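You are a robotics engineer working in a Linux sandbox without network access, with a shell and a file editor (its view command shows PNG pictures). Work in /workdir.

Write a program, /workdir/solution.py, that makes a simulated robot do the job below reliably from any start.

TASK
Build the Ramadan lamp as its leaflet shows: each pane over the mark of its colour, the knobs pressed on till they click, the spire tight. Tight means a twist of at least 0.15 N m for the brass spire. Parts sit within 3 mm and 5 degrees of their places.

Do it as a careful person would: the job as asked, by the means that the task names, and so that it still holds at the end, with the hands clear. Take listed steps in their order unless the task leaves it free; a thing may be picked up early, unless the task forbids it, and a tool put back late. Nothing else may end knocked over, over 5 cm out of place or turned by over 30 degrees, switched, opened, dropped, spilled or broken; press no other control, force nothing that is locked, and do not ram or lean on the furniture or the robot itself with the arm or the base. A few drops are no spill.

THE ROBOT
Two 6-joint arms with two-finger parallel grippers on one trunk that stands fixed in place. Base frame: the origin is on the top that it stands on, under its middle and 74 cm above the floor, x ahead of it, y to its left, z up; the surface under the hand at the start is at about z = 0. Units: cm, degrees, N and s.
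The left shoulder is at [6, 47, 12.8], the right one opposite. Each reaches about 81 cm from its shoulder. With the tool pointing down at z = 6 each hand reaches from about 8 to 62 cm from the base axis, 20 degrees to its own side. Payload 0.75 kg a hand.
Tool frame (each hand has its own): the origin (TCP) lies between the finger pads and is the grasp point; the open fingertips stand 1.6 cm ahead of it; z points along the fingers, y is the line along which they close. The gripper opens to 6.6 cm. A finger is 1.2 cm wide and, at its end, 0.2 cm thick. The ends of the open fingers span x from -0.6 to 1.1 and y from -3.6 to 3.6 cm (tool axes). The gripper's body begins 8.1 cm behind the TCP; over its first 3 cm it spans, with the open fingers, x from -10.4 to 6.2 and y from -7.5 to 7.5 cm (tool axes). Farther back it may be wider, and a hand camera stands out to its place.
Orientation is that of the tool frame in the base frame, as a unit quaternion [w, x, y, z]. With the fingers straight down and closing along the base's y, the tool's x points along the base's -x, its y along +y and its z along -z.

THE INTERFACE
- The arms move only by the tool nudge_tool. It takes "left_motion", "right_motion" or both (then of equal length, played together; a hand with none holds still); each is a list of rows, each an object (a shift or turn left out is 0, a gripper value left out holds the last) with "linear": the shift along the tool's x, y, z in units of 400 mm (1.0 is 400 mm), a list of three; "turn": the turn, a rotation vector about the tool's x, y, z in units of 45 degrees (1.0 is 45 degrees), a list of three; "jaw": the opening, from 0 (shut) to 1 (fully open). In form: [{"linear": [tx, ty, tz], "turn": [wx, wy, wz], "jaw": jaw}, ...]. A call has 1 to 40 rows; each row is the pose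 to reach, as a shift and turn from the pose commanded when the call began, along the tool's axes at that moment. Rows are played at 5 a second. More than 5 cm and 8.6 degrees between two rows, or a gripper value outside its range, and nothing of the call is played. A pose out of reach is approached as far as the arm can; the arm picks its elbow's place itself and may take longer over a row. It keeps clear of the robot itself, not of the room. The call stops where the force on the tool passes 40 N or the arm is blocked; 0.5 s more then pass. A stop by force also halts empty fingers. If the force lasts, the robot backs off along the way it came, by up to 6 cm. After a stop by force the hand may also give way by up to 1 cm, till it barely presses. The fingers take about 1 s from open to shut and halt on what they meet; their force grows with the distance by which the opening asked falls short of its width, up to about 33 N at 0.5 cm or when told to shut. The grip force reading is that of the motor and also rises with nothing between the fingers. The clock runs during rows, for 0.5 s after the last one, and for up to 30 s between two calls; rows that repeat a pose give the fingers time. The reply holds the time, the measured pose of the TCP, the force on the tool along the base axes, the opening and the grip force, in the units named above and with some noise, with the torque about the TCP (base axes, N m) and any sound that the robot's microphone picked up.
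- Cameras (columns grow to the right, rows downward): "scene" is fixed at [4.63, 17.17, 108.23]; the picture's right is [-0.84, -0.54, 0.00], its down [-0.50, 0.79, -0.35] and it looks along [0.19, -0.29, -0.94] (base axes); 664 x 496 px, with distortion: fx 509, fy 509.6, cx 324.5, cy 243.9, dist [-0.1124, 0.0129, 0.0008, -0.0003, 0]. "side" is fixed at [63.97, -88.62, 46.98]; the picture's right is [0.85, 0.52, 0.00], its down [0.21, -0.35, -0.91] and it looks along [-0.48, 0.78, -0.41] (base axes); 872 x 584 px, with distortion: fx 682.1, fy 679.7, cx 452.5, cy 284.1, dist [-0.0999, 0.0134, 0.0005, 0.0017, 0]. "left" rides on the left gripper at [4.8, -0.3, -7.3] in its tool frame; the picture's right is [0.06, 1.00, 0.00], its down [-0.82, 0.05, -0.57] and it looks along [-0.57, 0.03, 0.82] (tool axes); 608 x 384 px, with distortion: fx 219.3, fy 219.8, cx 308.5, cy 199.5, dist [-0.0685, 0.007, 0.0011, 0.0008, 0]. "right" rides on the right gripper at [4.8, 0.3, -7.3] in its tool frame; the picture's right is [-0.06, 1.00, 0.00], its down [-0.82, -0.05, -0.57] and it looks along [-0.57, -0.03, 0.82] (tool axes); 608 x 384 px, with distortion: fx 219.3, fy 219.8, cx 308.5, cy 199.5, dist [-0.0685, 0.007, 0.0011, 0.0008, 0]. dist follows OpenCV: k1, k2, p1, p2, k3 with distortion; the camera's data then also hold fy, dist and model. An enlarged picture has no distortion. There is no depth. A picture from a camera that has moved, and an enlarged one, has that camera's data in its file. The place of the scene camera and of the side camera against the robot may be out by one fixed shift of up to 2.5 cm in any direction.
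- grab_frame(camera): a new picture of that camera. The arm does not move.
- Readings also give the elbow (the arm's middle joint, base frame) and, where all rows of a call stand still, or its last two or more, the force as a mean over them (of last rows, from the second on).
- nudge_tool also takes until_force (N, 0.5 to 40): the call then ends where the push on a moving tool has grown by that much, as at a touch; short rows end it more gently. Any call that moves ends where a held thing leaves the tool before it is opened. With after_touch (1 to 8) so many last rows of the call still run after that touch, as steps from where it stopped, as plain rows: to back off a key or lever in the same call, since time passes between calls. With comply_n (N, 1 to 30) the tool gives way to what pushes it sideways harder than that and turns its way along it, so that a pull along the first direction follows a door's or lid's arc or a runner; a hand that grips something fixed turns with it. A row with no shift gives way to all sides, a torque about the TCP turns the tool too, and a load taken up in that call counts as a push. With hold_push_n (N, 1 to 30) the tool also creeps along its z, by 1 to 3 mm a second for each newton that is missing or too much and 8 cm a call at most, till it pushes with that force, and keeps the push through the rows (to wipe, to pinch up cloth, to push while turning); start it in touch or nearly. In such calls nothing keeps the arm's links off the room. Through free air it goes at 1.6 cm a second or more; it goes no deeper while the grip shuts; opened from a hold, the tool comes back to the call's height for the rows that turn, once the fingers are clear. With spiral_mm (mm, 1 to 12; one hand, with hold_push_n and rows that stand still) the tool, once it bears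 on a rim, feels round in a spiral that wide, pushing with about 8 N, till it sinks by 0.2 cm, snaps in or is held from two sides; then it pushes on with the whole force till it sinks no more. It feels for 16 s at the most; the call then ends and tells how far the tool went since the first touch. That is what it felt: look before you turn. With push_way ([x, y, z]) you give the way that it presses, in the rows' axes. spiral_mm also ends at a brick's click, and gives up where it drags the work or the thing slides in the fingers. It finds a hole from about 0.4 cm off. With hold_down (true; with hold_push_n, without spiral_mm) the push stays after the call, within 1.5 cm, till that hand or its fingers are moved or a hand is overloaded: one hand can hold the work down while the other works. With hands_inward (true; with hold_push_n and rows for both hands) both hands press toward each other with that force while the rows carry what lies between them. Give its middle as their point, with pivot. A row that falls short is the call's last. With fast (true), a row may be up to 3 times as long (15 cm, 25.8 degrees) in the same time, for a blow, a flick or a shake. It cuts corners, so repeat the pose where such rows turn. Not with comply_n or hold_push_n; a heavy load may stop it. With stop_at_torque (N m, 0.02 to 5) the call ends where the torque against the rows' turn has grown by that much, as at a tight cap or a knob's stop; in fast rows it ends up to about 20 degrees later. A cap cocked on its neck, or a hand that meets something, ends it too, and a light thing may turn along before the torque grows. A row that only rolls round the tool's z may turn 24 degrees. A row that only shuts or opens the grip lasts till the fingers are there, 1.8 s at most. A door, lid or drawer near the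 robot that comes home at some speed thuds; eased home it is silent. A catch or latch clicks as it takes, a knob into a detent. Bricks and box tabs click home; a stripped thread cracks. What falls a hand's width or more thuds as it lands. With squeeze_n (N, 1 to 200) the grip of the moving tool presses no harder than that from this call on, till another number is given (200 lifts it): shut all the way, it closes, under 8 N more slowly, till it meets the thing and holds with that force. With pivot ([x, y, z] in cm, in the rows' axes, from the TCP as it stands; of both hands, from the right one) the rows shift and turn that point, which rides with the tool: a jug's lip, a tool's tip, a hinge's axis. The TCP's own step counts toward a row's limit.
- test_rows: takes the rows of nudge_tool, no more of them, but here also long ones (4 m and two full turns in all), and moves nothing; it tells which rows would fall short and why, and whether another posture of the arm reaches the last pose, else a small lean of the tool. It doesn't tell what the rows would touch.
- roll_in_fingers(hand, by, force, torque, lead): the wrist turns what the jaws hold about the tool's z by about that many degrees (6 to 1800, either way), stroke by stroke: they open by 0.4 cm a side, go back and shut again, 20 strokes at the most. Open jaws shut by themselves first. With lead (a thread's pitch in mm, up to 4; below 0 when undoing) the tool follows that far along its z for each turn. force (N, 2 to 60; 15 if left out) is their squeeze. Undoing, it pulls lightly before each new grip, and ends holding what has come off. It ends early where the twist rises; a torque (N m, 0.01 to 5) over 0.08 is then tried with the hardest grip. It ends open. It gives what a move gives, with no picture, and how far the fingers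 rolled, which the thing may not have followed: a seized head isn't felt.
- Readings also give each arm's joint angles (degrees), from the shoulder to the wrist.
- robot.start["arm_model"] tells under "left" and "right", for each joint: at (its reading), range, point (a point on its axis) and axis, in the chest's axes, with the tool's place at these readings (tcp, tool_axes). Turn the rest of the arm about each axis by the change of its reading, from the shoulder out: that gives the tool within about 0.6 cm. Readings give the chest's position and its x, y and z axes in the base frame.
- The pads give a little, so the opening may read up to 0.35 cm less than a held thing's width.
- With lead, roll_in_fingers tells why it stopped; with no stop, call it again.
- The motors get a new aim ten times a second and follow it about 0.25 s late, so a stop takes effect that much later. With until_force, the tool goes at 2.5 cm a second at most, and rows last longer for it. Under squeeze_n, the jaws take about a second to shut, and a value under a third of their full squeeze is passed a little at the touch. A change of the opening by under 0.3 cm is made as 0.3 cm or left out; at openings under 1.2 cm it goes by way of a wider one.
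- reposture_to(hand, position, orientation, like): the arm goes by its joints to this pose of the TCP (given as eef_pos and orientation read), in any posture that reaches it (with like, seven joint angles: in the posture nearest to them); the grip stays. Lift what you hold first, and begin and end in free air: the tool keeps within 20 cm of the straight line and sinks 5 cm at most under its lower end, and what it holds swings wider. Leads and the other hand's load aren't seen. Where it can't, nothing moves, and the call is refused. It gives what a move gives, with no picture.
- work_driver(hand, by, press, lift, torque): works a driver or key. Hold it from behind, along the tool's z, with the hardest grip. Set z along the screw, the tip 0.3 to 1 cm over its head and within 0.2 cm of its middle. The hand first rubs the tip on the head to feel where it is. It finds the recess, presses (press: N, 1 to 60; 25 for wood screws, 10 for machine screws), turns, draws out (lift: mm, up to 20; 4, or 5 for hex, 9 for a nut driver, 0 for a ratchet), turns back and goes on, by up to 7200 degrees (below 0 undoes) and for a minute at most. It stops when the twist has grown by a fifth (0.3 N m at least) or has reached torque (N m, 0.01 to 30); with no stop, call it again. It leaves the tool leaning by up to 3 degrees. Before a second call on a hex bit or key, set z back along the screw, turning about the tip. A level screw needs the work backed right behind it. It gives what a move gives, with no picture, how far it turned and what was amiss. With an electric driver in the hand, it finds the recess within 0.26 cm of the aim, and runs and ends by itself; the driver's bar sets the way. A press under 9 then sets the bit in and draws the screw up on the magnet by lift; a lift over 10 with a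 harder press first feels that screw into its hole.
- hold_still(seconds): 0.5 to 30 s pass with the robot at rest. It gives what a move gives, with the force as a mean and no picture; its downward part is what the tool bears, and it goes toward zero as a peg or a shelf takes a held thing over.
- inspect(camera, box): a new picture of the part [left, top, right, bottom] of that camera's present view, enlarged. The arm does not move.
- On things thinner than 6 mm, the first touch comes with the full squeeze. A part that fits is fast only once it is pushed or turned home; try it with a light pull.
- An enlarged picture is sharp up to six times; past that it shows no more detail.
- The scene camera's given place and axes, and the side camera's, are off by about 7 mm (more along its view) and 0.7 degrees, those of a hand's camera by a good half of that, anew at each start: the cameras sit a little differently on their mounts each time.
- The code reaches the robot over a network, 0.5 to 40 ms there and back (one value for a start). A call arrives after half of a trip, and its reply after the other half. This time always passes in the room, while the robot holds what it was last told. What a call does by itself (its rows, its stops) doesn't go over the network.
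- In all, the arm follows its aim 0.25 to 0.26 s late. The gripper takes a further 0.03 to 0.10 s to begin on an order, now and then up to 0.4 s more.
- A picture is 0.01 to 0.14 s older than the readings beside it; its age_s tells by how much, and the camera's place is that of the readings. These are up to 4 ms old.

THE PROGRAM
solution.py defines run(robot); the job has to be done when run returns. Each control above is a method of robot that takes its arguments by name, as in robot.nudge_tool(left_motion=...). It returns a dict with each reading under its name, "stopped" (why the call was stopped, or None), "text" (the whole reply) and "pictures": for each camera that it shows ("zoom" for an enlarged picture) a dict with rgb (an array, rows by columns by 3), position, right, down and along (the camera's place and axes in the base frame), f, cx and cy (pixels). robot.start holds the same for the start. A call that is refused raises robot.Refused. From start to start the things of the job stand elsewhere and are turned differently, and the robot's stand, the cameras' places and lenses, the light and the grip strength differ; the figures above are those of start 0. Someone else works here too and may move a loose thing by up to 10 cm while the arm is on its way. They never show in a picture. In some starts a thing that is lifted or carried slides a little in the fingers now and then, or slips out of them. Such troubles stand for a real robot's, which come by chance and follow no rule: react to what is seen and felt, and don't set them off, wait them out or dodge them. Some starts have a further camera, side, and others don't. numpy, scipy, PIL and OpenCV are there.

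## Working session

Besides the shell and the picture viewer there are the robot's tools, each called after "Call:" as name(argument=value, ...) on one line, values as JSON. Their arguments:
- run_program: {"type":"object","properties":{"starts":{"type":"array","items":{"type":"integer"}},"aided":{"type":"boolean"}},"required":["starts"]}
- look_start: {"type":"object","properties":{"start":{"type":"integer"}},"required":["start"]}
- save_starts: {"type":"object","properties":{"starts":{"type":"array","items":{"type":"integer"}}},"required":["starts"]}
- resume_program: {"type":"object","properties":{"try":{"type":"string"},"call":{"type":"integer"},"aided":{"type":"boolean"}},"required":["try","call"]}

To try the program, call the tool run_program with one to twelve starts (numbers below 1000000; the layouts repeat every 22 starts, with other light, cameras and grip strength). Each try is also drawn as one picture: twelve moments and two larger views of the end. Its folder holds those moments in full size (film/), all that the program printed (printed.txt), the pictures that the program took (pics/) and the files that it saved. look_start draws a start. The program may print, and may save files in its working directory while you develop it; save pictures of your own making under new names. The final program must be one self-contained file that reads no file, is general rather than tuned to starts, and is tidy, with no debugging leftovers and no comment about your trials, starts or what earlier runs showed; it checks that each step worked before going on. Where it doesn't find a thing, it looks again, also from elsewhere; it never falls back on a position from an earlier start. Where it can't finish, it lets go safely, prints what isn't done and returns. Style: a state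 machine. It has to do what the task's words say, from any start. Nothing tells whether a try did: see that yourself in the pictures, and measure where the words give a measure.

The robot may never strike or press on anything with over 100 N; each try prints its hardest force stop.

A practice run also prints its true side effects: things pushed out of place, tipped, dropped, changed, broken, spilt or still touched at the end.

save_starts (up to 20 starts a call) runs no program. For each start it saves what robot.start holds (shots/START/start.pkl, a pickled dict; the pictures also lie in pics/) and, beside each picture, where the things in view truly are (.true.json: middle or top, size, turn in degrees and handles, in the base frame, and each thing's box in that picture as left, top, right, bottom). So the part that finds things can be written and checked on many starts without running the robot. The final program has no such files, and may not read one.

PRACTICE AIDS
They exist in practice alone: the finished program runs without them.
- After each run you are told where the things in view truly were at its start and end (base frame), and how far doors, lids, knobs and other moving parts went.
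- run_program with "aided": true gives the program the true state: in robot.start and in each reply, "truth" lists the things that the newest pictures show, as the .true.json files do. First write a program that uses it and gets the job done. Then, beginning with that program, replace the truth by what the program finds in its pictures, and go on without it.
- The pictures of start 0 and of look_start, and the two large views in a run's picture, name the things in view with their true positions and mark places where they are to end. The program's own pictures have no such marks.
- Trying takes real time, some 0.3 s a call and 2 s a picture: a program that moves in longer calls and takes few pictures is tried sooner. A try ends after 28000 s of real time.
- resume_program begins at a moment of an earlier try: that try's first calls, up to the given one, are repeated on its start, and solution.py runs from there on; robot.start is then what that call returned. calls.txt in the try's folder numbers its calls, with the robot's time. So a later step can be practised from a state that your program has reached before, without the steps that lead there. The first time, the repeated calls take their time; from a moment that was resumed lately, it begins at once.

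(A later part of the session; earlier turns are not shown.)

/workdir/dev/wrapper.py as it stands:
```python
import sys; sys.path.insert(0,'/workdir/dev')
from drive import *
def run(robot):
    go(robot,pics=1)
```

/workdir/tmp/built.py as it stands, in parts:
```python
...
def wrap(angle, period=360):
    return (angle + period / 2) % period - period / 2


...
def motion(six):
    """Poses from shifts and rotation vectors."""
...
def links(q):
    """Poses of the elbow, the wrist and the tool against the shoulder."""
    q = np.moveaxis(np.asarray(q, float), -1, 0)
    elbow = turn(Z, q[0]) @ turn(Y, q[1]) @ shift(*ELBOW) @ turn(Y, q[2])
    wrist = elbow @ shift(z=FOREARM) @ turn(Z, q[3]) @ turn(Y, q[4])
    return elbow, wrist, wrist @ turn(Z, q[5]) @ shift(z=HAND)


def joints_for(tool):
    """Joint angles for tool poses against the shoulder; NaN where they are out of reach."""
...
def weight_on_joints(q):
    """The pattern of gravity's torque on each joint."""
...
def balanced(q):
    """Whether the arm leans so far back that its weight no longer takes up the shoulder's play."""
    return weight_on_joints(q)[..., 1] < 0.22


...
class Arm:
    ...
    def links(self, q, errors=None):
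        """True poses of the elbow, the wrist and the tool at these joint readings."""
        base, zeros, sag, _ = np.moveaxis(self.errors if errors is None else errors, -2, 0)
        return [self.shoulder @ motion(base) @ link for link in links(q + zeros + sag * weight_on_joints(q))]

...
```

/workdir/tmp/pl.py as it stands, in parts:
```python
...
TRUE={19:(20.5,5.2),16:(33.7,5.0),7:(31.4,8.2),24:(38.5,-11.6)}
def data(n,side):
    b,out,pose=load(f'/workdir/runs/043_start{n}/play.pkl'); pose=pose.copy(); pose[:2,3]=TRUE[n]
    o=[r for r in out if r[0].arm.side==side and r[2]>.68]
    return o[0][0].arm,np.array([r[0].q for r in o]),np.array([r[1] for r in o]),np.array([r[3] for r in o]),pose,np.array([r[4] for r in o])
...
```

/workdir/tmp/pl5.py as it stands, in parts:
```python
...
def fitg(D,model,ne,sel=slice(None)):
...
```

```bash
cd /workdir/tmp; cat > pl8.py <<'E'
from pl5 import *
def pre(Q,z,p):
    q=joints_for(motion(p[:,:6]*([1]*3+[.5]*3))[:,None]@links(Q)[2]); q=Q+wrap(q-Q)
    return links(q+z)[2]
def pre_sag(Q,z,p):
    q=joints_for(motion(p[:,:6]*([1]*3+[.5]*3))[:,None]@links(Q)[2]); q=Q+wrap(q-Q)
    return links(q+z+p[:,None,6:]*.4*weight_on_joints(q))[2]
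def post(Q,z,p):
    q=joints_for(links(Q)[2]@motion(p[:,:6]*([1]*3+[.5]*3))[:,None]); q=Q+wrap(q-Q)
    return links(q+z)[2]
if __name__=='__main__':
 for n in TRUE:
  for side in ('right','left'):
    D=data(n,side); s=np.flatnonzero(~balanced(D[1]))[1::2]; D=(D[0],*[d[s] for d in D[1:4]],D[4]); print(n,side)
    for model,ne in ((plain,0),(pre,6),(pre_sag,12),(post,6)):
        c,x,m=fitg(D,model,ne); print('  %-8s %5.0f med %.3f max %.3f'%(model.__name__,c,np.median(m),m.max()),x[3:9]*([.2]*3+[.3]*3),x[9:15]*2,x[21:])
E
python pl8.py | sed 's/0\././g' | tr -s ' '
```

```text
19 right
 plain 3491 med .036 max .213 [-.24 -.3 -.08 -.08 .16 .02] [ .75 -.07 -.33 .9 -3.52 1.09] []
 pre 816 med .025 max .080 [-.01 .16 -.19 .21 .11 . ] [ .13 -.2 -.15 .85 -3.66 1.01] [-.84 -.44 .23 -.6 .19 .01]
 pre_sag 670 med .025 max .065 [-.05 .01 -.46 .06 .03 . ] [ .07 -.18 .29 .86 -3.66 1. ] [-.83 -.16 .38 -.13 .26 .01 . .03 -.85 -.08 -.08 .13]
 post 1989 med .031 max .120 [-.25 -.31 -.1 . .16 .02] [ .73 -.05 -.27 .87 -3.52 .97] [-.24 .59 -1.03 -3.73 -1.55 .13]
19 left
 plain 1165 med .039 max .066 [-.3 .39 -.13 -.24 .19 .01] [ .46 -.01 -.51 -3.82 -1.41 -3.25] []
 pre 264 med .017 max .033 [-.05 .16 .38 .09 -.05 .03] [ 1.11 .02 -.55 -3.74 -1.47 -3.21] [-.9 .16 -.44 -.76 .6 .14]
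 pre_sag 243 med .017 max .032 [-.05 .06 .28 .42 -.15 .02] [ .95 .03 -.56 -3.75 -1.47 -3.23] [-.78 .32 -.31 -1.49 .82 .12 -. .06 .09 .11 .25 .05]
 post 1068 med .039 max .060 [-.3 .4 -.13 -.22 .16 .01] [ .45 -. -.52 -3.85 -1.42 -3.04] [ .15 -.32 .27 1.32 1.84 -.38]
16 right
 plain 2128 med .035 max .123 [-.27 -.53 -.07 .1 .46 -.05] [-2.11 -.33 -.79 6.02 1.23 -1.62] []
 pre 248 med .015 max .034 [ .03 .2 -.01 .33 .06 -.03] [-1.46 -.17 -.64 5.94 1.24 -1.59] [ .15 -1.12 -.09 -.06 .69 -.19]
 pre_sag 237 med .014 max .034 [ .03 .2 -.03 .34 .04 -.03] [-1.44 -.13 -.55 5.94 1.24 -1.59] [ .17 -1.13 -.09 -.12 .75 -.19 -. -.1 -.24 -.07 .04 .1 ]
 post 1737 med .036 max .105 [-.27 -.53 -.06 .16 .46 -.05] [-2.12 -.29 -.75 5.99 1.2 -1.46] [ .45 -.5 -.25 2.89 3.14 -.18]
16 left
 plain 991 med .029 max .098 [-.26 .24 -.05 .17 .44 -.04] [-1.92 -.23 -.45 3.19 -2.47 1.24] []
 pre 306 med .016 max .049 [ .25 -.27 .06 -.02 -.19 -.02] [-1.07 -.23 -.32 3.19 -2.45 1.26] [-1.16 .18 -.1 .26 1.12 -.13]
 pre_sag 269 med .015 max .045 [ .26 -.28 .05 -. -.2 -.02] [-1.05 -.42 -.52 3.19 -2.42 1.25] [-1.18 .18 -.14 .54 1.36 -.13 . .09 .41 -.38 -.4 .06]
 post 574 med .027 max .050 [-.26 .22 -.01 .16 .54 -.04] [-1.89 -.28 -.4 3.25 -2.54 1.19] [ .09 -.03 .71 -.29 -.25 .15]
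7 right
 plain 143 med .010 max .026 [ .01 -.11 .01 .01 .04 -. ] [-.1 -.05 .08 .67 -.54 5.36] []
 pre 136 med .010 max .026 [ . -.09 .13 -.02 -.18 -. ] [ .01 -.06 .09 .67 -.54 5.36] [ .11 -.08 -.12 .06 .45 -.01]
 pre_sag 130 med .009 max .025 [ . -.08 .23 -.06 -.13 -. ] [ .03 -.13 .13 .67 -.55 5.36] [ .14 -.09 -.23 .12 .35 -. . .08 -.04 -.02 .06 -.01]
 post 138 med .010 max .026 [ .01 -.11 .01 . .04 -. ] [-.1 -.05 .08 .67 -.54 5.08] [-.02 -.09 .23 -.06 .39 .64]
7 left
 plain 478 med .020 max .061 [ .07 -.02 .03 -.09 .07 .02] [ 1.06 .01 -.07 -1.76 1.86 1.6 ] []
 pre 286 med .012 max .056 [-.02 -.14 -.22 .04 .08 .01] [ .45 .02 -.04 -1.74 1.9 1.6 ] [ .54 .38 .24 -.29 -.04 .06]
 pre_sag 227 med .013 max .048 [-.02 -.15 -.19 -.03 -.02 .01] [ .43 -.05 -.4 -1.74 1.88 1.59] [ .54 .42 .31 -.15 .17 .05 -. .22 .88 .28 .07 -.1 ]
 post 349 med .015 max .054 [ .07 -.04 .05 -.08 .13 .02] [ 1.08 -.02 -.06 -1.73 1.86 1.49] [ .15 .19 -.67 -1.01 -.62 .19]
24 right
 plain 299 med .017 max .044 [ .02 -.02 . .17 -.32 -.03] [-1.15 .32 -.02 2.34 1.47 1.29] []
 pre 131 med .012 max .022 [-.11 -.02 .08 -.13 .05 -.01] [-.64 .3 .03 2.33 1.48 1.3 ] [ .49 -.24 -.09 .62 -.74 -.07]
 pre_sag 115 med .011 max .019 [-.09 -. .04 -.17 .18 -.01] [-.66 .21 .09 2.33 1.49 1.3 ] [ .46 -.24 -.1 .61 -.91 -.08 . .07 -.11 -.2 -.17 . ]
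 post 215 med .014 max .030 [ .03 -.02 -. .16 -.3 -.03] [-1.16 .29 -.02 2.33 1.47 1.25] [-.27 -.24 -.21 1.59 -1.19 .16]
24 left
 plain 491 med .020 max .047 [ .05 -.13 -.06 .39 -.27 -.04] [-2.02 .32 -.57 4.93 -.51 -4.4 ] []
 pre 232 med .013 max .049 [ .03 .01 -. -.12 .31 -.03] [-1.6 .35 -.42 4.96 -.51 -4.4 ] [-.27 -.44 -.09 .89 -1.19 -.18]
 pre_sag 228 med .013 max .049 [ .03 .02 .01 -.09 .27 -.03] [-1.59 .42 -.42 4.95 -.52 -4.39] [-.28 -.45 -.09 .7 -1.19 -.18 . -.03 .01 .12 .06 .07]
 post 386 med .019 max .047 [ .05 -.13 -.06 .34 -.23 -.04] [-2.01 .35 -.58 4.98 -.51 -4.15] [ .11 -.08 .36 .64 -.05 -.52]
```

```bash
cd /workdir; cp dev/wrapper.py solution.py; wc -l src/*.py; ls runs | tail -20; nproc; free -g
```

```text
   120 src/a_geometry.py
   239 src/b_arm.py
   126 src/c_shapes.py
   300 src/d_vision.py
   146 src/e2_things.py
   124 src/e_room.py
   297 src/f_bench.py
   113 src/g_survey.py
   229 src/h_plan.py
   373 src/i_skills.py
   260 src/j_machine.py
  2327 total
041_start22
041_start23
041_start24
041_start25
041_start26
041_start6
041_start7
041_start8
042_start12
042_start13
042_start14
042_start15
042_start16
042_start17
042_start18
042_start19
043_start16
043_start19
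043_start24
043_start7
2
               total        used        free      shared  buff/cache   available
Mem:               3           0           3           0           0           3
Swap:              0           0           0
```

```bash
cd /workdir; cat src/a_geometry.py src/b_arm.py
```

```text
"""Builds the Ramadan lamp: candle, panes, collar, knobs, dome, two beads and the spire.

Both arms are first calibrated on pictures of the lamp's frame and the table is surveyed. Then a
state machine takes one part after the other: it finds the part, plans a grip that suits both the
place where it lies and its seat (by way of the table if there is none), measures it in the fingers
against the lamp, feeds it in and checks the result. Lengths are in cm, angles in degrees and poses
are 4 x 4 matrices.
"""
import itertools
import re
from dataclasses import dataclass, replace
from functools import lru_cache

import cv2
import numpy as np
from scipy.spatial.transform import Rotation

cv2.setNumThreads(1)

# ---------------------------------------------------------------------------------------- geometry

X, Y, Z = 0, 1, 2
UP = np.array([0.0, 0.0, 1.0])
COS30 = np.cos(np.pi / 6)
inv = np.linalg.inv


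def norm(v):
    return np.linalg.norm(v, axis=-1)


def unit(v):
    return v / (norm(v)[..., None] + 1e-12)


def wrap(angle, period=360):
    return (angle + period / 2) % period - period / 2


def turn(axis, angle):
    """Rotations about a coordinate axis; angle may be an array."""
    a = np.radians(np.asarray(angle, float))
    i, j = (axis + 1) % 3, (axis + 2) % 3
    pose = np.zeros(a.shape + (4, 4))
    pose[..., axis, axis] = pose[..., 3, 3] = 1
    pose[..., i, i] = pose[..., j, j] = np.cos(a)
    pose[..., j, i] = np.sin(a)
    pose[..., i, j] = -np.sin(a)
    return pose


def shift(x=0.0, y=0.0, z=0.0):
    xyz = np.stack(np.broadcast_arrays(x, y, z), -1)
    pose = np.tile(np.eye(4), xyz.shape[:-1] + (1, 1))
    pose[..., :3, 3] = xyz
    return pose


def motion(six):
    """Poses from shifts and rotation vectors."""
    six = np.asarray(six, float)
    pose = shift(*np.moveaxis(six[..., :3], -1, 0))
    matrices = Rotation.from_rotvec(six[..., 3:].reshape(-1, 3), degrees=True).as_matrix()
    pose[..., :3, :3] = matrices.reshape(six.shape[:-1] + (3, 3))
    return pose


def six_of(pose):
    """The inverse of motion."""
    vectors = Rotation.from_matrix(pose[..., :3, :3].reshape(-1, 3, 3)).as_rotvec(degrees=True)
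    return np.concatenate([pose[..., :3, 3], vectors.reshape(pose.shape[:-2] + (3,))], -1)


def carry(pose, points):
    """Points, given in the axes of one or many poses, in the axes that those are given in."""
    points = np.asarray(points, float)
    if points.ndim == 1:
        return pose[..., :3, :3] @ points + pose[..., :3, 3]
    return points @ np.swapaxes(pose[..., :3, :3], -1, -2) + pose[..., None, :3, 3]


def between(first, last, shares):
    """Poses on the straight way from one pose to another."""
    return first @ motion(np.multiply.outer(shares, six_of(inv(first) @ last)))


def heading(v):
    return np.degrees(np.arctan2(v[..., 1], v[..., 0]))


def lean(pose):
    """Angle between a pose's z axis and the vertical."""
    return np.degrees(np.arccos(np.clip(pose[..., 2, 2], -1, 1)))


def grid(*axes):
    """All combinations of the given values, one array for each axis."""
    return [a.ravel() for a in np.meshgrid(*axes, indexing="ij")]


def least_squares(residuals, size, rounds=6):
    """Gauss-Newton from zero; residuals takes and gives one row for each trial."""
    x = np.zeros(size)
    trials = np.vstack([np.zeros(size), 1e-3 * np.eye(size)])
    for _ in range(rounds):
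        r = residuals(x + trials)
        x = x - np.linalg.lstsq((r[1:] - r[0]).T / 1e-3, r[0], rcond=None)[0]
    return x


def note(*words, **more):
    for listener in LISTENERS:
        listener(*words, **more)


LISTENERS = []


class Setback(Exception):
    """A step has not worked."""
from c_shapes import *

# -------------------------------------------------------------------------------------------- arms

ELBOW, FOREARM, HAND = (5.955, 0.0, 30.0), 30.0, 20.0
LOWEST = np.array([-170, -98, 32, -165, 14, -168])  # keeps off the stops and the singular postures
HIGHEST = np.array([170, 66, 172, 165, 121, 168])
PLAY = np.array([0.1, 0.55, 0.4, 0.1, 0.18, 0.1])  # how far friction lets each joint trail its aim
STIFFNESS = np.array([60, 250, 250, 70, 130, 10])  # N m to the radian
JAW = 6.6


def links(q):
    """Poses of the elbow, the wrist and the tool against the shoulder."""
    q = np.moveaxis(np.asarray(q, float), -1, 0)
    elbow = turn(Z, q[0]) @ turn(Y, q[1]) @ shift(*ELBOW) @ turn(Y, q[2])
    wrist = elbow @ shift(z=FOREARM) @ turn(Z, q[3]) @ turn(Y, q[4])
    return elbow, wrist, wrist @ turn(Z, q[5]) @ shift(z=HAND)


def joints_for(tool):
    """Joint angles for tool poses against the shoulder; NaN where they are out of reach."""
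    wrist = tool[..., :3, 3] - HAND * tool[..., :3, 2]
    upper, offset = np.hypot(ELBOW[0], ELBOW[2]), np.arctan2(ELBOW[0], ELBOW[2])
    with np.errstate(invalid="ignore"):
        bend = np.arccos((norm(wrist) ** 2 - upper ** 2 - FOREARM ** 2) / (2 * upper * FOREARM))
    q1 = heading(wrist)
    q2 = np.degrees(np.arctan2(norm(wrist[..., :2]), wrist[..., 2]) - offset
                    - np.arctan2(FOREARM * np.sin(bend), upper + FOREARM * np.cos(bend)))
    q3 = np.degrees(bend + offset)
    rest = turn(Y, -q2 - q3) @ turn(Z, -q1) @ tool
    q6 = np.degrees(np.arctan2(rest[..., 2, 1], -rest[..., 2, 0]))
    return np.stack([q1, q2, q3, heading(rest[..., :3, 2]), lean(rest), q6], -1)


def allowed(q):
    """Whether joint angles lie within their limits, with the wrist well out from the turret's axis."""
    outward = FOREARM * (np.sin(np.radians(q[..., 1] + 11)) + np.sin(np.radians(q[..., 1] + q[..., 2])))
    return np.all((q >= LOWEST) & (q <= HIGHEST), -1) & (outward > 7)


def weight_on_joints(q):
    """The pattern of gravity's torque on each joint."""
    elbow, wrist, tool = links(q)
    pull = np.cross(tool[..., :3, 2], -UP)
    fore = np.sin(np.radians(q[..., 1] + q[..., 2]))
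    pitch = np.sum(pull * elbow[..., :3, 1], -1)
    return np.stack([0 * fore, np.sin(np.radians(q[..., 1] + 11)) + 0.6 * fore + 0.2 * pitch,
                     fore + 0.4 * pitch, np.sum(pull * elbow[..., :3, 2], -1),
                     np.sum(pull * wrist[..., :3, 1], -1),
                     np.sum(np.cross(tool[..., :3, 0], -UP) * tool[..., :3, 2], -1)], -1)


def balanced(q):
    """Whether the arm leans so far back that its weight no longer takes up the shoulder's play."""
    return weight_on_joints(q)[..., 1] < 0.22


def camera_pose(picture):
    axes = np.transpose([picture["right"], picture["down"], picture["along"]])
    pose = shift(*picture["position"])
    pose[:3, :3] = Rotation.from_matrix(axes).as_matrix()
    return pose


class Dropped(Setback):
    """The held part has left the fingers."""


class Arm:
    """One arm: where it truly is, and how to get it to a pose in spite of sag and friction."""

    def __init__(self, robot, side):
        self.robot, self.side = robot, side
        model = robot.start["arm_model"][side]
        self.shoulder = shift(*np.add(model["point"][1], np.round(robot.start["chest position"], 1)))
        self.signs = np.ones(6)
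        self.signs[[0, 3, 5]] = np.sign(model["axis"][0][2])
        self.errors = np.zeros((4, 6))  # of the shoulder, joint zeros, joint sag and camera mount
        self.clicked = self.stirred = False
        self.read(robot.start)
        self.aim, self.way, self.lead = self.q.copy(), np.zeros(6), 0.0
        self.lens = {key: robot.start["pictures"][side][key] for key in ("f", "cx", "cy")}
        self.lens["size"] = robot.start["pictures"][side]["rgb"].shape[1::-1]
        self.mount = inv(self.as_read(self.q)) @ camera_pose(robot.start["pictures"][side])
        self.sore = []  # postures in which steps have failed lately
        self.held = None  # the part in the fingers
        self.grip = None  # its pose in the tool's axes

    def read(self, reply):
        """Takes in a reply; the rounded joint angles are refined by the tool's pose."""
        def value(name):
            return np.array(reply[f"{self.side}_{name}"], float)
        pose = shift(*value("eef_pos"))
        pose[:3, :3] = Rotation.from_quat(np.roll(value("orientation"), -1)).as_matrix()
        rough = np.delete(value("joint angles"), 2) * self.signs
        spread = np.repeat([0.008, 0.04], 3)
        self.q = rough + least_squares(
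            lambda d: np.hstack([d / 0.03, six_of(inv(pose) @ self.as_read(rough + d)) / spread]), 6, 1)
        self.width, self.force, self.torque = float(value("gripper_width")), value("wrist_force"), value("wrist_torque")
        self.reply = reply
        for sound in re.findall("snap|click|pop", "".join(re.findall("heard:.*", reply.get("text", "")))):
            self.clicked = sound != "pop"

    def as_read(self, q):
        return self.shoulder @ links(q)[2]

    def links(self, q, errors=None):
        """True poses of the elbow, the wrist and the tool at these joint readings."""
        base, zeros, sag, _ = np.moveaxis(self.errors if errors is None else errors, -2, 0)
        return [self.shoulder @ motion(base) @ link for link in links(q + zeros + sag * weight_on_joints(q))]

    @property
    def tool(self):
        return self.links(self.q)[2]

    @property
    def bodies(self):
        """The hand as (shape, pose)."""
        tool = self.tool
        return [(PALM, tool)] + [(shape, tool @ pose) for shape, pose in fingers(self.width)]

    @property
    def eye(self):
        """True pose of the camera in the tool's axes."""
        return self.mount @ motion(self.errors[3])

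    def solve(self, tool):
        """Joint readings at which the tool truly has these poses."""
        base, zeros, sag, _ = self.errors
        q = joints_for(inv(self.shoulder @ motion(base)) @ tool) - zeros
        return q - sag * weight_on_joints(q - sag * weight_on_joints(q))

    def play(self, aims, opening=None):
        """Sends joint aims as rows of tool poses."""
        for first in range(0, len(aims), 40):
            batch = np.array(aims[first:first + 40])
            steps = six_of(inv(self.as_read(self.aim)) @ self.as_read(batch))
            rows = [{"linear": (s[:3] / 40).tolist(), "turn": (s[3:] / 45).tolist()} for s in steps]
            if opening is not None:
                rows[0]["jaw"] = float(np.clip(opening / JAW, 0, 1))
            self.read(self.robot.nudge_tool(**{f"{self.side}_motion": rows}))
            self.aim, self.stirred = batch[-1], True
            if self.reply["stopped"] or "out of reach" in self.reply["text"]:
                self.aim, self.way = self.q.copy(), np.zeros(6)
                cause = self.reply["stopped"] or "out of reach"
                raise (Dropped if "left the tool" in cause else Setback)(f"the {self.side} arm was stopped: {cause}")

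    def follow(self, route, stride=3.5):
        """Goes through joint readings; the aim leads each joint by its friction."""
        route = np.vstack([self.q, route])
        centre = self.aim - self.q - PLAY * self.way
        aims = [self.aim]
        for here, there in zip(route, route[1:]):
            self.way = np.where(abs(there - here) > 0.06, np.sign(there - here), self.way)
            aims += list(np.linspace(aims[-1], there + centre + PLAY * self.way, 21)[1:])
        poses = self.as_read(np.array(aims))
        steps = six_of(inv(poses[:-1]) @ poses[1:])
        effort = np.cumsum([0, *np.maximum(norm(steps[:, :3]) / stride, norm(steps[:, 3:]) / 7) + 1e-9])
        count = int(effort[-1]) + 1
        marks = np.linspace(0, effort[-1], count + 1)[1:]
        if count > 2:
            marks = np.sort([*marks, 0.3 * marks[0], marks[-1] - 0.3 * marks[0]])
        self.play(np.transpose([np.interp(marks, effort, a) for a in np.transpose(aims)]))

    def step_to(self, tool, stride=2.0):
        """Goes straight to a true pose, once."""
        start = self.tool
        count = int(norm(tool[:3, 3] - start[:3, 3]) / 2) + 1
        route = self.solve(between(start, tool, np.linspace(0, 1, count + 1)[1:]))
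        if not np.isfinite(route).all() or abs(route - self.q).max() > 90:
            raise Setback(f"the {self.side} arm cannot reach on a straight way")
        self.follow(route, stride)

    def miss(self, tool, point=(0, 0, 0)):
        """By how much a point of the tool is off the place that it has at that pose."""
        return carry(self.tool, point) - carry(tool, point)

    def settle(self, tool, within=0.1, point=(0, 0, 0), tries=6):
        for _ in range(tries):
            if norm(self.miss(tool, point)) < within:
                break
            self.step_to(tool)

    def feed(self, tool, way=UP, point=PAD, step=0.15, push=0.4, steer=True, beyond=0.0):
        """Goes to a pose from the side way, in short steps, and up to beyond past it. With steer it keeps a point
        on its line, else it leaves that to a guide. It ends where it meets something and trails its aim by about
        push; gives the distance left."""
        self.lead = 0.0
        for _ in range(150):
            miss = self.miss(tool, point)
            left, aside = miss @ way, miss - (miss @ way) * way
            if left < 0.04 - beyond or self.lead > np.interp(self.force @ way, [0, 6, 6 + 22 * push], [push + 0.9, push, 0.1]):
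                break
            ahead = min(step, left + beyond + 0.02) * (0.35 if steer and norm(aside) > 0.13 else 1)
            goal = shift(*0.4 * aside + (left - ahead) * way) @ tool if steer else shift(*-ahead * way) @ self.tool
            self.step_to(goal, 1.0)
            self.lead += self.miss(goal, point) @ way
        return left

    def adjust(self, change):
        """Changes the joints' aims as such, wherever the joints are."""
        count = int(abs(change) @ (1, 1, 1, 0.6, 0.6, 0.5) / 4) + 1
        self.play(self.aim + np.outer(np.linspace(0, 1, count + 1)[1:], change))

    def ease(self, way=UP):
        """Takes back the push that feed has built up."""
        if self.lead > 0.1:
            self.adjust(np.nan_to_num(self.solve(shift(*self.lead * way) @ self.tool) - self.solve(self.tool)))
        self.lead = 0.0

    def softness(self, point):
        """How far the joints' aims have to change for each newton that a point of the tool is to exert along x, y and z."""
        places = carry(self.links(self.q + np.vstack([np.zeros(6), 0.01 * np.eye(6)]))[2], point)
        return np.degrees((places[1:] - places[0]).T / 100 / np.radians(0.01) / STIFFNESS)

    def bear_down(self, point, force):
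        """Adds to the push that a point of the tool exerts straight down."""
        self.adjust(-force * self.softness(point)[Z])

    def sway(self, point, force):
        """Lets a push circle about its direction, with up to that force sideways, to free what binds."""
        sideways = turn(Z, 40 * np.arange(18))[:, :3, 0] * force * np.sin(np.linspace(0.3, np.pi, 18))[:, None]
        self.play(self.aim + sideways @ self.softness(point))

    def slacken(self):
        """Takes back the lead that the aim has for friction, so that the arm stays where it is."""
        self.adjust(-PLAY * self.way)
        self.way = np.zeros(6)

    def set_jaw(self, opening):
        if abs(opening - self.width) > 0.1:
            self.play([self.aim] * 2, opening)

    def rest(self):
        """Lets the arm come to rest after a move."""
        if self.stirred:
            self.read(self.robot.hold_still(seconds=0.5))
            self.stirred = False
```

```bash
cd /workdir; cat src/f_bench.py
```

```text
from e2_things import *

# --------------------------------------------------------------------------------------- the bench

WHOLE_TABLE = [(x, y * side) for side in (1, -1) for y, row in ((48, (54, 37, 20)), (28, (3, 20, 37, 54)), (6, (54, 37, 20, 3)))
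               for x in row]


def places_round(point, radius):
    return point[:2] + radius * np.array([(0, 0), (1, 0), (0.3, 1), (-0.8, 0.6), (-0.8, -0.6), (0.3, -1)])


def unseen_ground():
    """Heights to keep above while the table has not been looked at."""
    return np.maximum(16 + 2.2 * np.maximum(map_points()[..., 0] - 50, 0), robot_ground())


def robot_ground():
    """Heights of the camera mast and of the arms' feet."""
    x, y = np.moveaxis(map_points(), -1, 0)
    mast, foot = np.hypot(np.maximum(x, 0), y), np.hypot(np.maximum(x - 6, 0), abs(y) - 47)
    return np.select([mast < 2.6, mast < 3.7, mast < 4.9, (foot < 5.5) & (x > 0), foot < 6.9, foot < 10.6],
                     [99, 12, 7, 21, 9.5, 1.0], 0).astype(np.float32)


class Bench:
    """What is known of the table, and the arms' safe ways over it."""

    def __init__(self, robot):
        self.left, self.right = self.arms = [Arm(robot, "left"), Arm(robot, "right")]
        self.ground = unseen_ground()
        self.table = None  # a mask of its top on the map
        self.things = []
        self.steps = []  # the leaflet's steps, each a list of seats
        self.haze = np.zeros(CELLS, np.float32)  # heights that a lost thing may reach
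        self.setbacks = 0  # since the last part was fitted

    @property
    def seats(self):
        return sum(self.steps, [])

    @property
    def lamp(self):
        """The frame and all that is on it."""
        return [self.the(frame)] + [seat.thing for seat in self.seats if seat.thing]

    @property
    def loose(self):
        return [thing for thing in self.things if thing not in self.lamp]

    def move_lamp(self, pose):
        change = shift(*pose[:2, 3]) @ turn(Z, heading(pose[:3, 0])) @ inv(self.the(frame).pose)
        for thing in self.lamp:
            thing.pose = change @ thing.pose

    def whims(self, shape):
        """Random costs, so that a choice that has failed is not made again and again."""
        return np.random.default_rng().random(shape) * min(0.6 * self.setbacks, 3)

    def forget(self, thing):
        self.things.remove(thing)
        self.haze[footprint(*thing.body, 10)] = thing.kind.shape.corners[:, 2].max() + WOOD_TOP

    def lacks(self, kind):
        return kind.count - sum(thing.kind is kind for thing in self.things)

    def the(self, kind):
        return next(thing for thing in self.things if thing.kind is kind)

    def pose_of(self, seat):
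        return self.the(seat.base).pose @ seat.place

    def set_down(self, thing):
        """Gives a thing the height of the top that lies under it."""
        cell = cells(thing.middle)
        on_wood = any(footprint(*other.body, 0)[cell] for other in self.things if other.kind in (board, rack))
        top = WOOD_TOP if on_wood else min(self.ground[cell], WOOD_TOP) if thing.kind is collar else robot_ground()[cell]
        thing.pose = shift(z=top - thing.support) @ thing.pose

    def other(self, arm):
        return self.right if arm is self.left else self.left

    def bodies(self, *without):
        return [thing.body for thing in self.things if thing not in without]

    def obstacles(self, *without):
        return Obstacles(np.maximum(self.ground, self.haze), self.bodies(*without, self.left.held, self.right.held))

    def room(self, *without, avoid=False):
        """For each cell of the map, how far the bare table reaches round it."""
        taken = np.any([footprint(*body, 0) for body in self.bodies(*without)], 0) | avoid
        return cv2.distanceTransform((self.table & (self.ground == 0) & ~taken).astype(np.uint8), cv2.DIST_L2, 5) * CELL

    def roomy(self, arm, alone=False):
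        """A test for joint readings at which the arm and its load may travel."""
        obstacles, other = self.obstacles(), self.other(arm)
        load = carry(arm.grip, arm.held.kind.shape.skin(1.0)) if arm.held else None
        points = coarse_points(other, other.q)
        least = 0 if alone else min(ARMS_APART, apart(arm, arm.q, points) - 0.4)
        return lambda q: is_clear(arm, q, obstacles, load) & (apart(arm, q, points) > least)

    def back_out(self, arm):
        """Raises the hand, straight up if it can, till it has room to travel."""
        roomy, tool = self.roomy(arm, alone=True), arm.tool
        homeward = unit((arm.shoulder - tool)[:3, 3] * (1, 1, 0))
        for way in (UP, unit(UP - tool[:3, 2]), unit(UP + homeward), homeward):
            poses = shift(*np.outer(way, np.arange(0, 24, 0.7))) @ tool
            q = arm.solve(poses)
            good = roomy(q) & np.logical_and.accumulate(np.isfinite(q).all(1))
            if good[0]:
                return
            if good.any():
                return arm.step_to(poses[good.argmax()])

    def go(self, arm, q):
        self.back_out(arm)
        ends = [[end, *arm.solve(shift(z=[4, 9, 15]) @ arm.links(end)[2])] for end in (arm.q, q)]
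        arm.follow(find_route(*ends, self.roomy(arm)))

    def come_to(self, arm, tool, way, distance):
        """Brings the hand to a distance from a pose, travelling the last of it along the way toward that pose."""
        for rise in (way, UP):
            poses = shift(*np.outer(rise, np.arange(0, 22, 0.5))) @ shift(*way * distance) @ tool
            q = arm.solve(poses)
            good = self.roomy(arm)(q) & np.logical_and.accumulate(allowed(q))
            if good.any():
                break
        else:
            arm.sore.append(arm.solve(tool))
            raise Setback("no room for the hand to come in")
        first = good.argmax()
        first += first > 0 and good[first + 1:first + 2].any()
        self.go(arm, q[first])
        arm.settle(poses[first], 0.25, tries=2)
        if first:
            arm.step_to(poses[0], 1.0)

    def park(self, arm):
        side = np.sign(arm.shoulder[1, 3])
        q = arm.solve(shift(26, 42 * side, 29) @ turn(Y, 180))
        if abs(q - arm.q).max() > 5:
            self.go(arm, q)

    def viewpoints(self, arm, point, distances, slants, pitch=24):
        """Joint readings and camera poses that show a point in the part of the picture above the fingers."""
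        distance, slant, azimuth, roll = grid(distances, slants, np.arange(0, 360, 30), np.arange(0, 360, 30))
        cameras = (shift(*point) @ turn(Z, azimuth) @ turn(Y, slant) @ shift(z=distance) @ turn(X, 180)
                   @ turn(Z, roll) @ turn(X, -pitch))[(slant > 0) | (azimuth == 0)]
        q = arm.solve(cameras @ inv(arm.eye))
        return q[allowed(q)], cameras[allowed(q)]

    def face(self, arm, thing, distances, slants, liking=lambda ways: 0, strokes=(0,)):
        """Moves a camera to where it sees most of a thing; liking rates the directions from the thing to it.
        It leaves room for the other hand to rise and sink by the strokes."""
        q, cameras = self.viewpoints(arm, thing.middle, distances, slants)
        other = self.other(arm)
        swept = carry(shift(z=strokes), coarse_points(other, other.q))
        places, place = np.unique(cameras[:, :3, 3].round(2), axis=0, return_inverse=True)
        points = carry(thing.pose, thing.kind.shape.skin(thing.kind.shape.radius / 2))
        blockers = self.bodies(thing) + other.bodies
        hidden = np.array([np.any([shape.hides(shift(*-eye) @ pose, points - eye) for shape, pose in blockers], 0).mean()
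                           for eye in places])
        rays = cameras[:, :3, 3] - thing.middle
        cost = (4 * hidden + self.whims(len(places)) / 3)[place.ravel()] + norm(rays) / 15 - liking(unit(rays))
        cost += norm(q - arm.q) / 500 + balanced(q)
        roomy = self.roomy(arm)
        for batch in np.array_split(q[np.argsort(cost)], len(q) // 60 + 1):
            for choice in batch[roomy(batch) & (apart(arm, batch, swept) > ARMS_APART + 0.5)][:1]:
                return self.go(arm, choice)
        raise Setback(f"the {arm.side} camera cannot face the {thing.kind.name}")

    def take_over(self, arm, opening=JAW):
        """Makes an empty hand ready for work, with the other one out of its way."""
        self.back_out(arm)
        self.park(self.other(arm))
        arm.set_jaw(opening)

    def sweep(self, places=WHOLE_TABLE):
        """Wide pictures of these places on the table."""
        views = []
        for place in places:
            arm = self.left if place[1] > 0 else self.right
            arm = self.other(arm) if arm.held else arm
            self.take_over(arm)
            q, cameras = self.viewpoints(arm, (*place, 0), [34, 38], [0, 10, 20, 30], 28)
            cost = norm(cameras[:, :2, 3] - place) + 15 * abs(cameras[:, 0, 0]) + 0.03 * norm(q - arm.q)
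            q = q[np.argsort(cost + 4 * self.whims(len(q)))[:150]]
            for choice in q[self.roomy(arm)(q)][:1]:
                self.go(arm, choice)
                views.append(photograph(arm))
        return views


def seen_from_above(view, image, height):
    """A picture of a view laid onto the map at a height."""
    lens = np.array([[view.focal, 0, view.centre[0]], [0, view.focal, view.centre[1]], [0, 0, 1]])
    plane = np.array([[0, CELL, CORNER[0]], [CELL, 0, CORNER[1]], [0, 0, height], [0, 0, 1]])
    return cv2.warpPerspective(image, lens @ inv(view.pose)[:3] @ plane, CELLS[::-1], flags=cv2.INTER_LINEAR | cv2.WARP_INVERSE_MAP)


def spot_frame(views):
    """The frame is the only brass thing that fills a disc as wide as its deck."""
    guesses = []
    for view in views:
        brass = seen_from_above(view, view.tint("brass"), DECK - 1)
        filled = cv2.filter2D(brass, -1, disc(6.6) / disc(6.6).sum())
        cell = np.unravel_index(filled.argmax(), CELLS)
        guesses.append((filled[cell], CORNER + CELL * np.array(cell), view))
    found = []
    for _, place, view in sorted(guesses, key=lambda guess: -guess[0])[:4]:
        for yaw in (0, 20, 40):
            found.append(measure_frame(view, shift(*place) @ turn(Z, yaw), 1.0, 8))
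    pose, share = max(found, key=lambda result: result[1])
    if share < 0.4:
        raise Setback("the frame is not to be seen")
    return shift(*pose[:2, 3]) @ turn(Z, heading(pose[:3, 0]))


def measure_frame(view, pose, doubt, yaw_doubt):
    spread = np.array([doubt, doubt, doubt, 2 * doubt, 2 * doubt, yaw_doubt])
    pose, _ = match_outline(FRAME, "brass", pose, [view], spread, pose @ shift(z=5), blurs=(1.2, 0.6, 0.3, 0.15)[int(doubt < 1):])
    sighting = Sighting(view, FRAME, pose, [])
    search_edges([sighting], pose @ shift(z=5), spread, [0.4, 0.4, 0.4, 0, 0, 3], 2)
    return sighting.pose, sighting.agreeing


def fit_errors(sightings, frame):
    """Sets the arms' errors so that all sightings (view, frame's pose in the camera's axes) agree.

    Gives the frame's pose and each sighting's misfit in cm.
    """
    marks = hexagon([(7, 0), (5.6, PIN_TOP)]).reshape(-1, 3)
    arms = list(dict.fromkeys(view.arm for view, _ in sightings))
    doubts = np.array([[0.2] * 3 + [0.3] * 3, [2.0] * 6, [0.4] * 6, [0.4] * 3 + [0.6] * 3])

    def misfits(x):
        pose = frame @ motion(np.c_[x[:, :2], np.zeros((len(x), 3)), x[:, 2]])
        rows = []
        for view, seen in sightings:
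            errors = x[:, 3:].reshape(len(x), -1, 4, 6)[:, arms.index(view.arm)] * doubts
            camera = view.arm.links(view.q, errors)[2] @ view.arm.mount @ motion(errors[:, 3])
            expected, wanted = carry(inv(camera) @ pose, marks), carry(seen, marks)
            rows.append((expected[..., :2] / expected[..., 2:] - wanted[:, :2] / wanted[:, 2:]) * wanted[:, 2:])
        return np.stack(rows, 1).reshape(len(x), len(sightings), -1)

    x = least_squares(lambda x: np.c_[misfits(x).reshape(len(x), -1) / 0.03, x[:, 3:]], 3 + 24 * len(arms), 4)
    for arm, errors in zip(arms, x[3:].reshape(-1, 4, 6) * doubts):
        arm.errors = errors
    return frame @ shift(x[0], x[1]) @ turn(Z, x[2]), np.sqrt(np.mean(misfits(x[None])[0] ** 2, 1))


def calibrate(bench, pose):
    """Finds each arm's errors from pictures of the frame, taken in very different postures.

    Gives the frame's pose and the views.
    """
    sightings = []
    for arm in bench.arms[::-1]:
        bench.take_over(arm)
        q, _ = bench.viewpoints(arm, carry(pose, (0, 0, 6)), [28, 35], [0, 15, 30, 45], 22)
        q = q[bench.roomy(arm)(q) & ~balanced(q)]
        chosen, seen = [q[norm(q - q.mean(0)).argmin()]], 0
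        while len(chosen) < 9:
            chosen.append(q[(norm((q[:, None] - chosen) * (2, 1.5, 1.2, 1, 1, 0.4)).min(1) + 10 * bench.whims(len(q))).argmax()])
        while chosen:
            bench.go(arm, chosen.pop(norm(np.array(chosen) - arm.q).argmin()))
            view = photograph(arm, carry(pose, (0, 0, 6)), 12 if seen < 2 else 10)
            found, share = measure_frame(view, pose, *((1.5, 4) if seen < 3 else (0.5, 1.5)))
            note("cal", arm.side, round(share, 2))
            if share > 0.65:
                sightings.append((view, inv(view.pose) @ found))
                pose, misfits = fit_errors(sightings, pose)
                seen += 1
            elif seen + len(chosen) < 7:
                break
        if seen > 7 and misfits.max() > 0.06:
            del sightings[misfits.argmax()]
            pose, misfits = fit_errors(sightings, pose)
        if seen < 7 or misfits.max() > 0.08:
            raise Setback("the pictures of the frame do not agree")
    note("calibrated", six_of(pose), misfits)
    return pose, [view for view, _ in sightings]


def read_marks(views, pose):
    """How red the mark on each side of the frame is, from -1 for green to 1."""
    redness = []
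    for side in pose @ SIXFOLD:
        points, total, weight = carry(side, [(x, 6.76, 3.11) for x in np.linspace(-1.5, 1.5, 7)]), 0, 30
        for view in views:
            size = unit(view.pose[:3, 3] - points[3]) @ side[:3, 1] * view.scale(points[3])
            shown = view.inside(view.pixels(points)) & ~view.hidden(points, view.blockers)
            if size > 3.5 and shown.any():
                total += size * sample((view.tint("red") - view.tint("green")).astype(np.float32), view.pixels(points[shown])).sum()
                weight += size * shown.sum()
        redness.append(total / weight)
    return np.array(redness)
```

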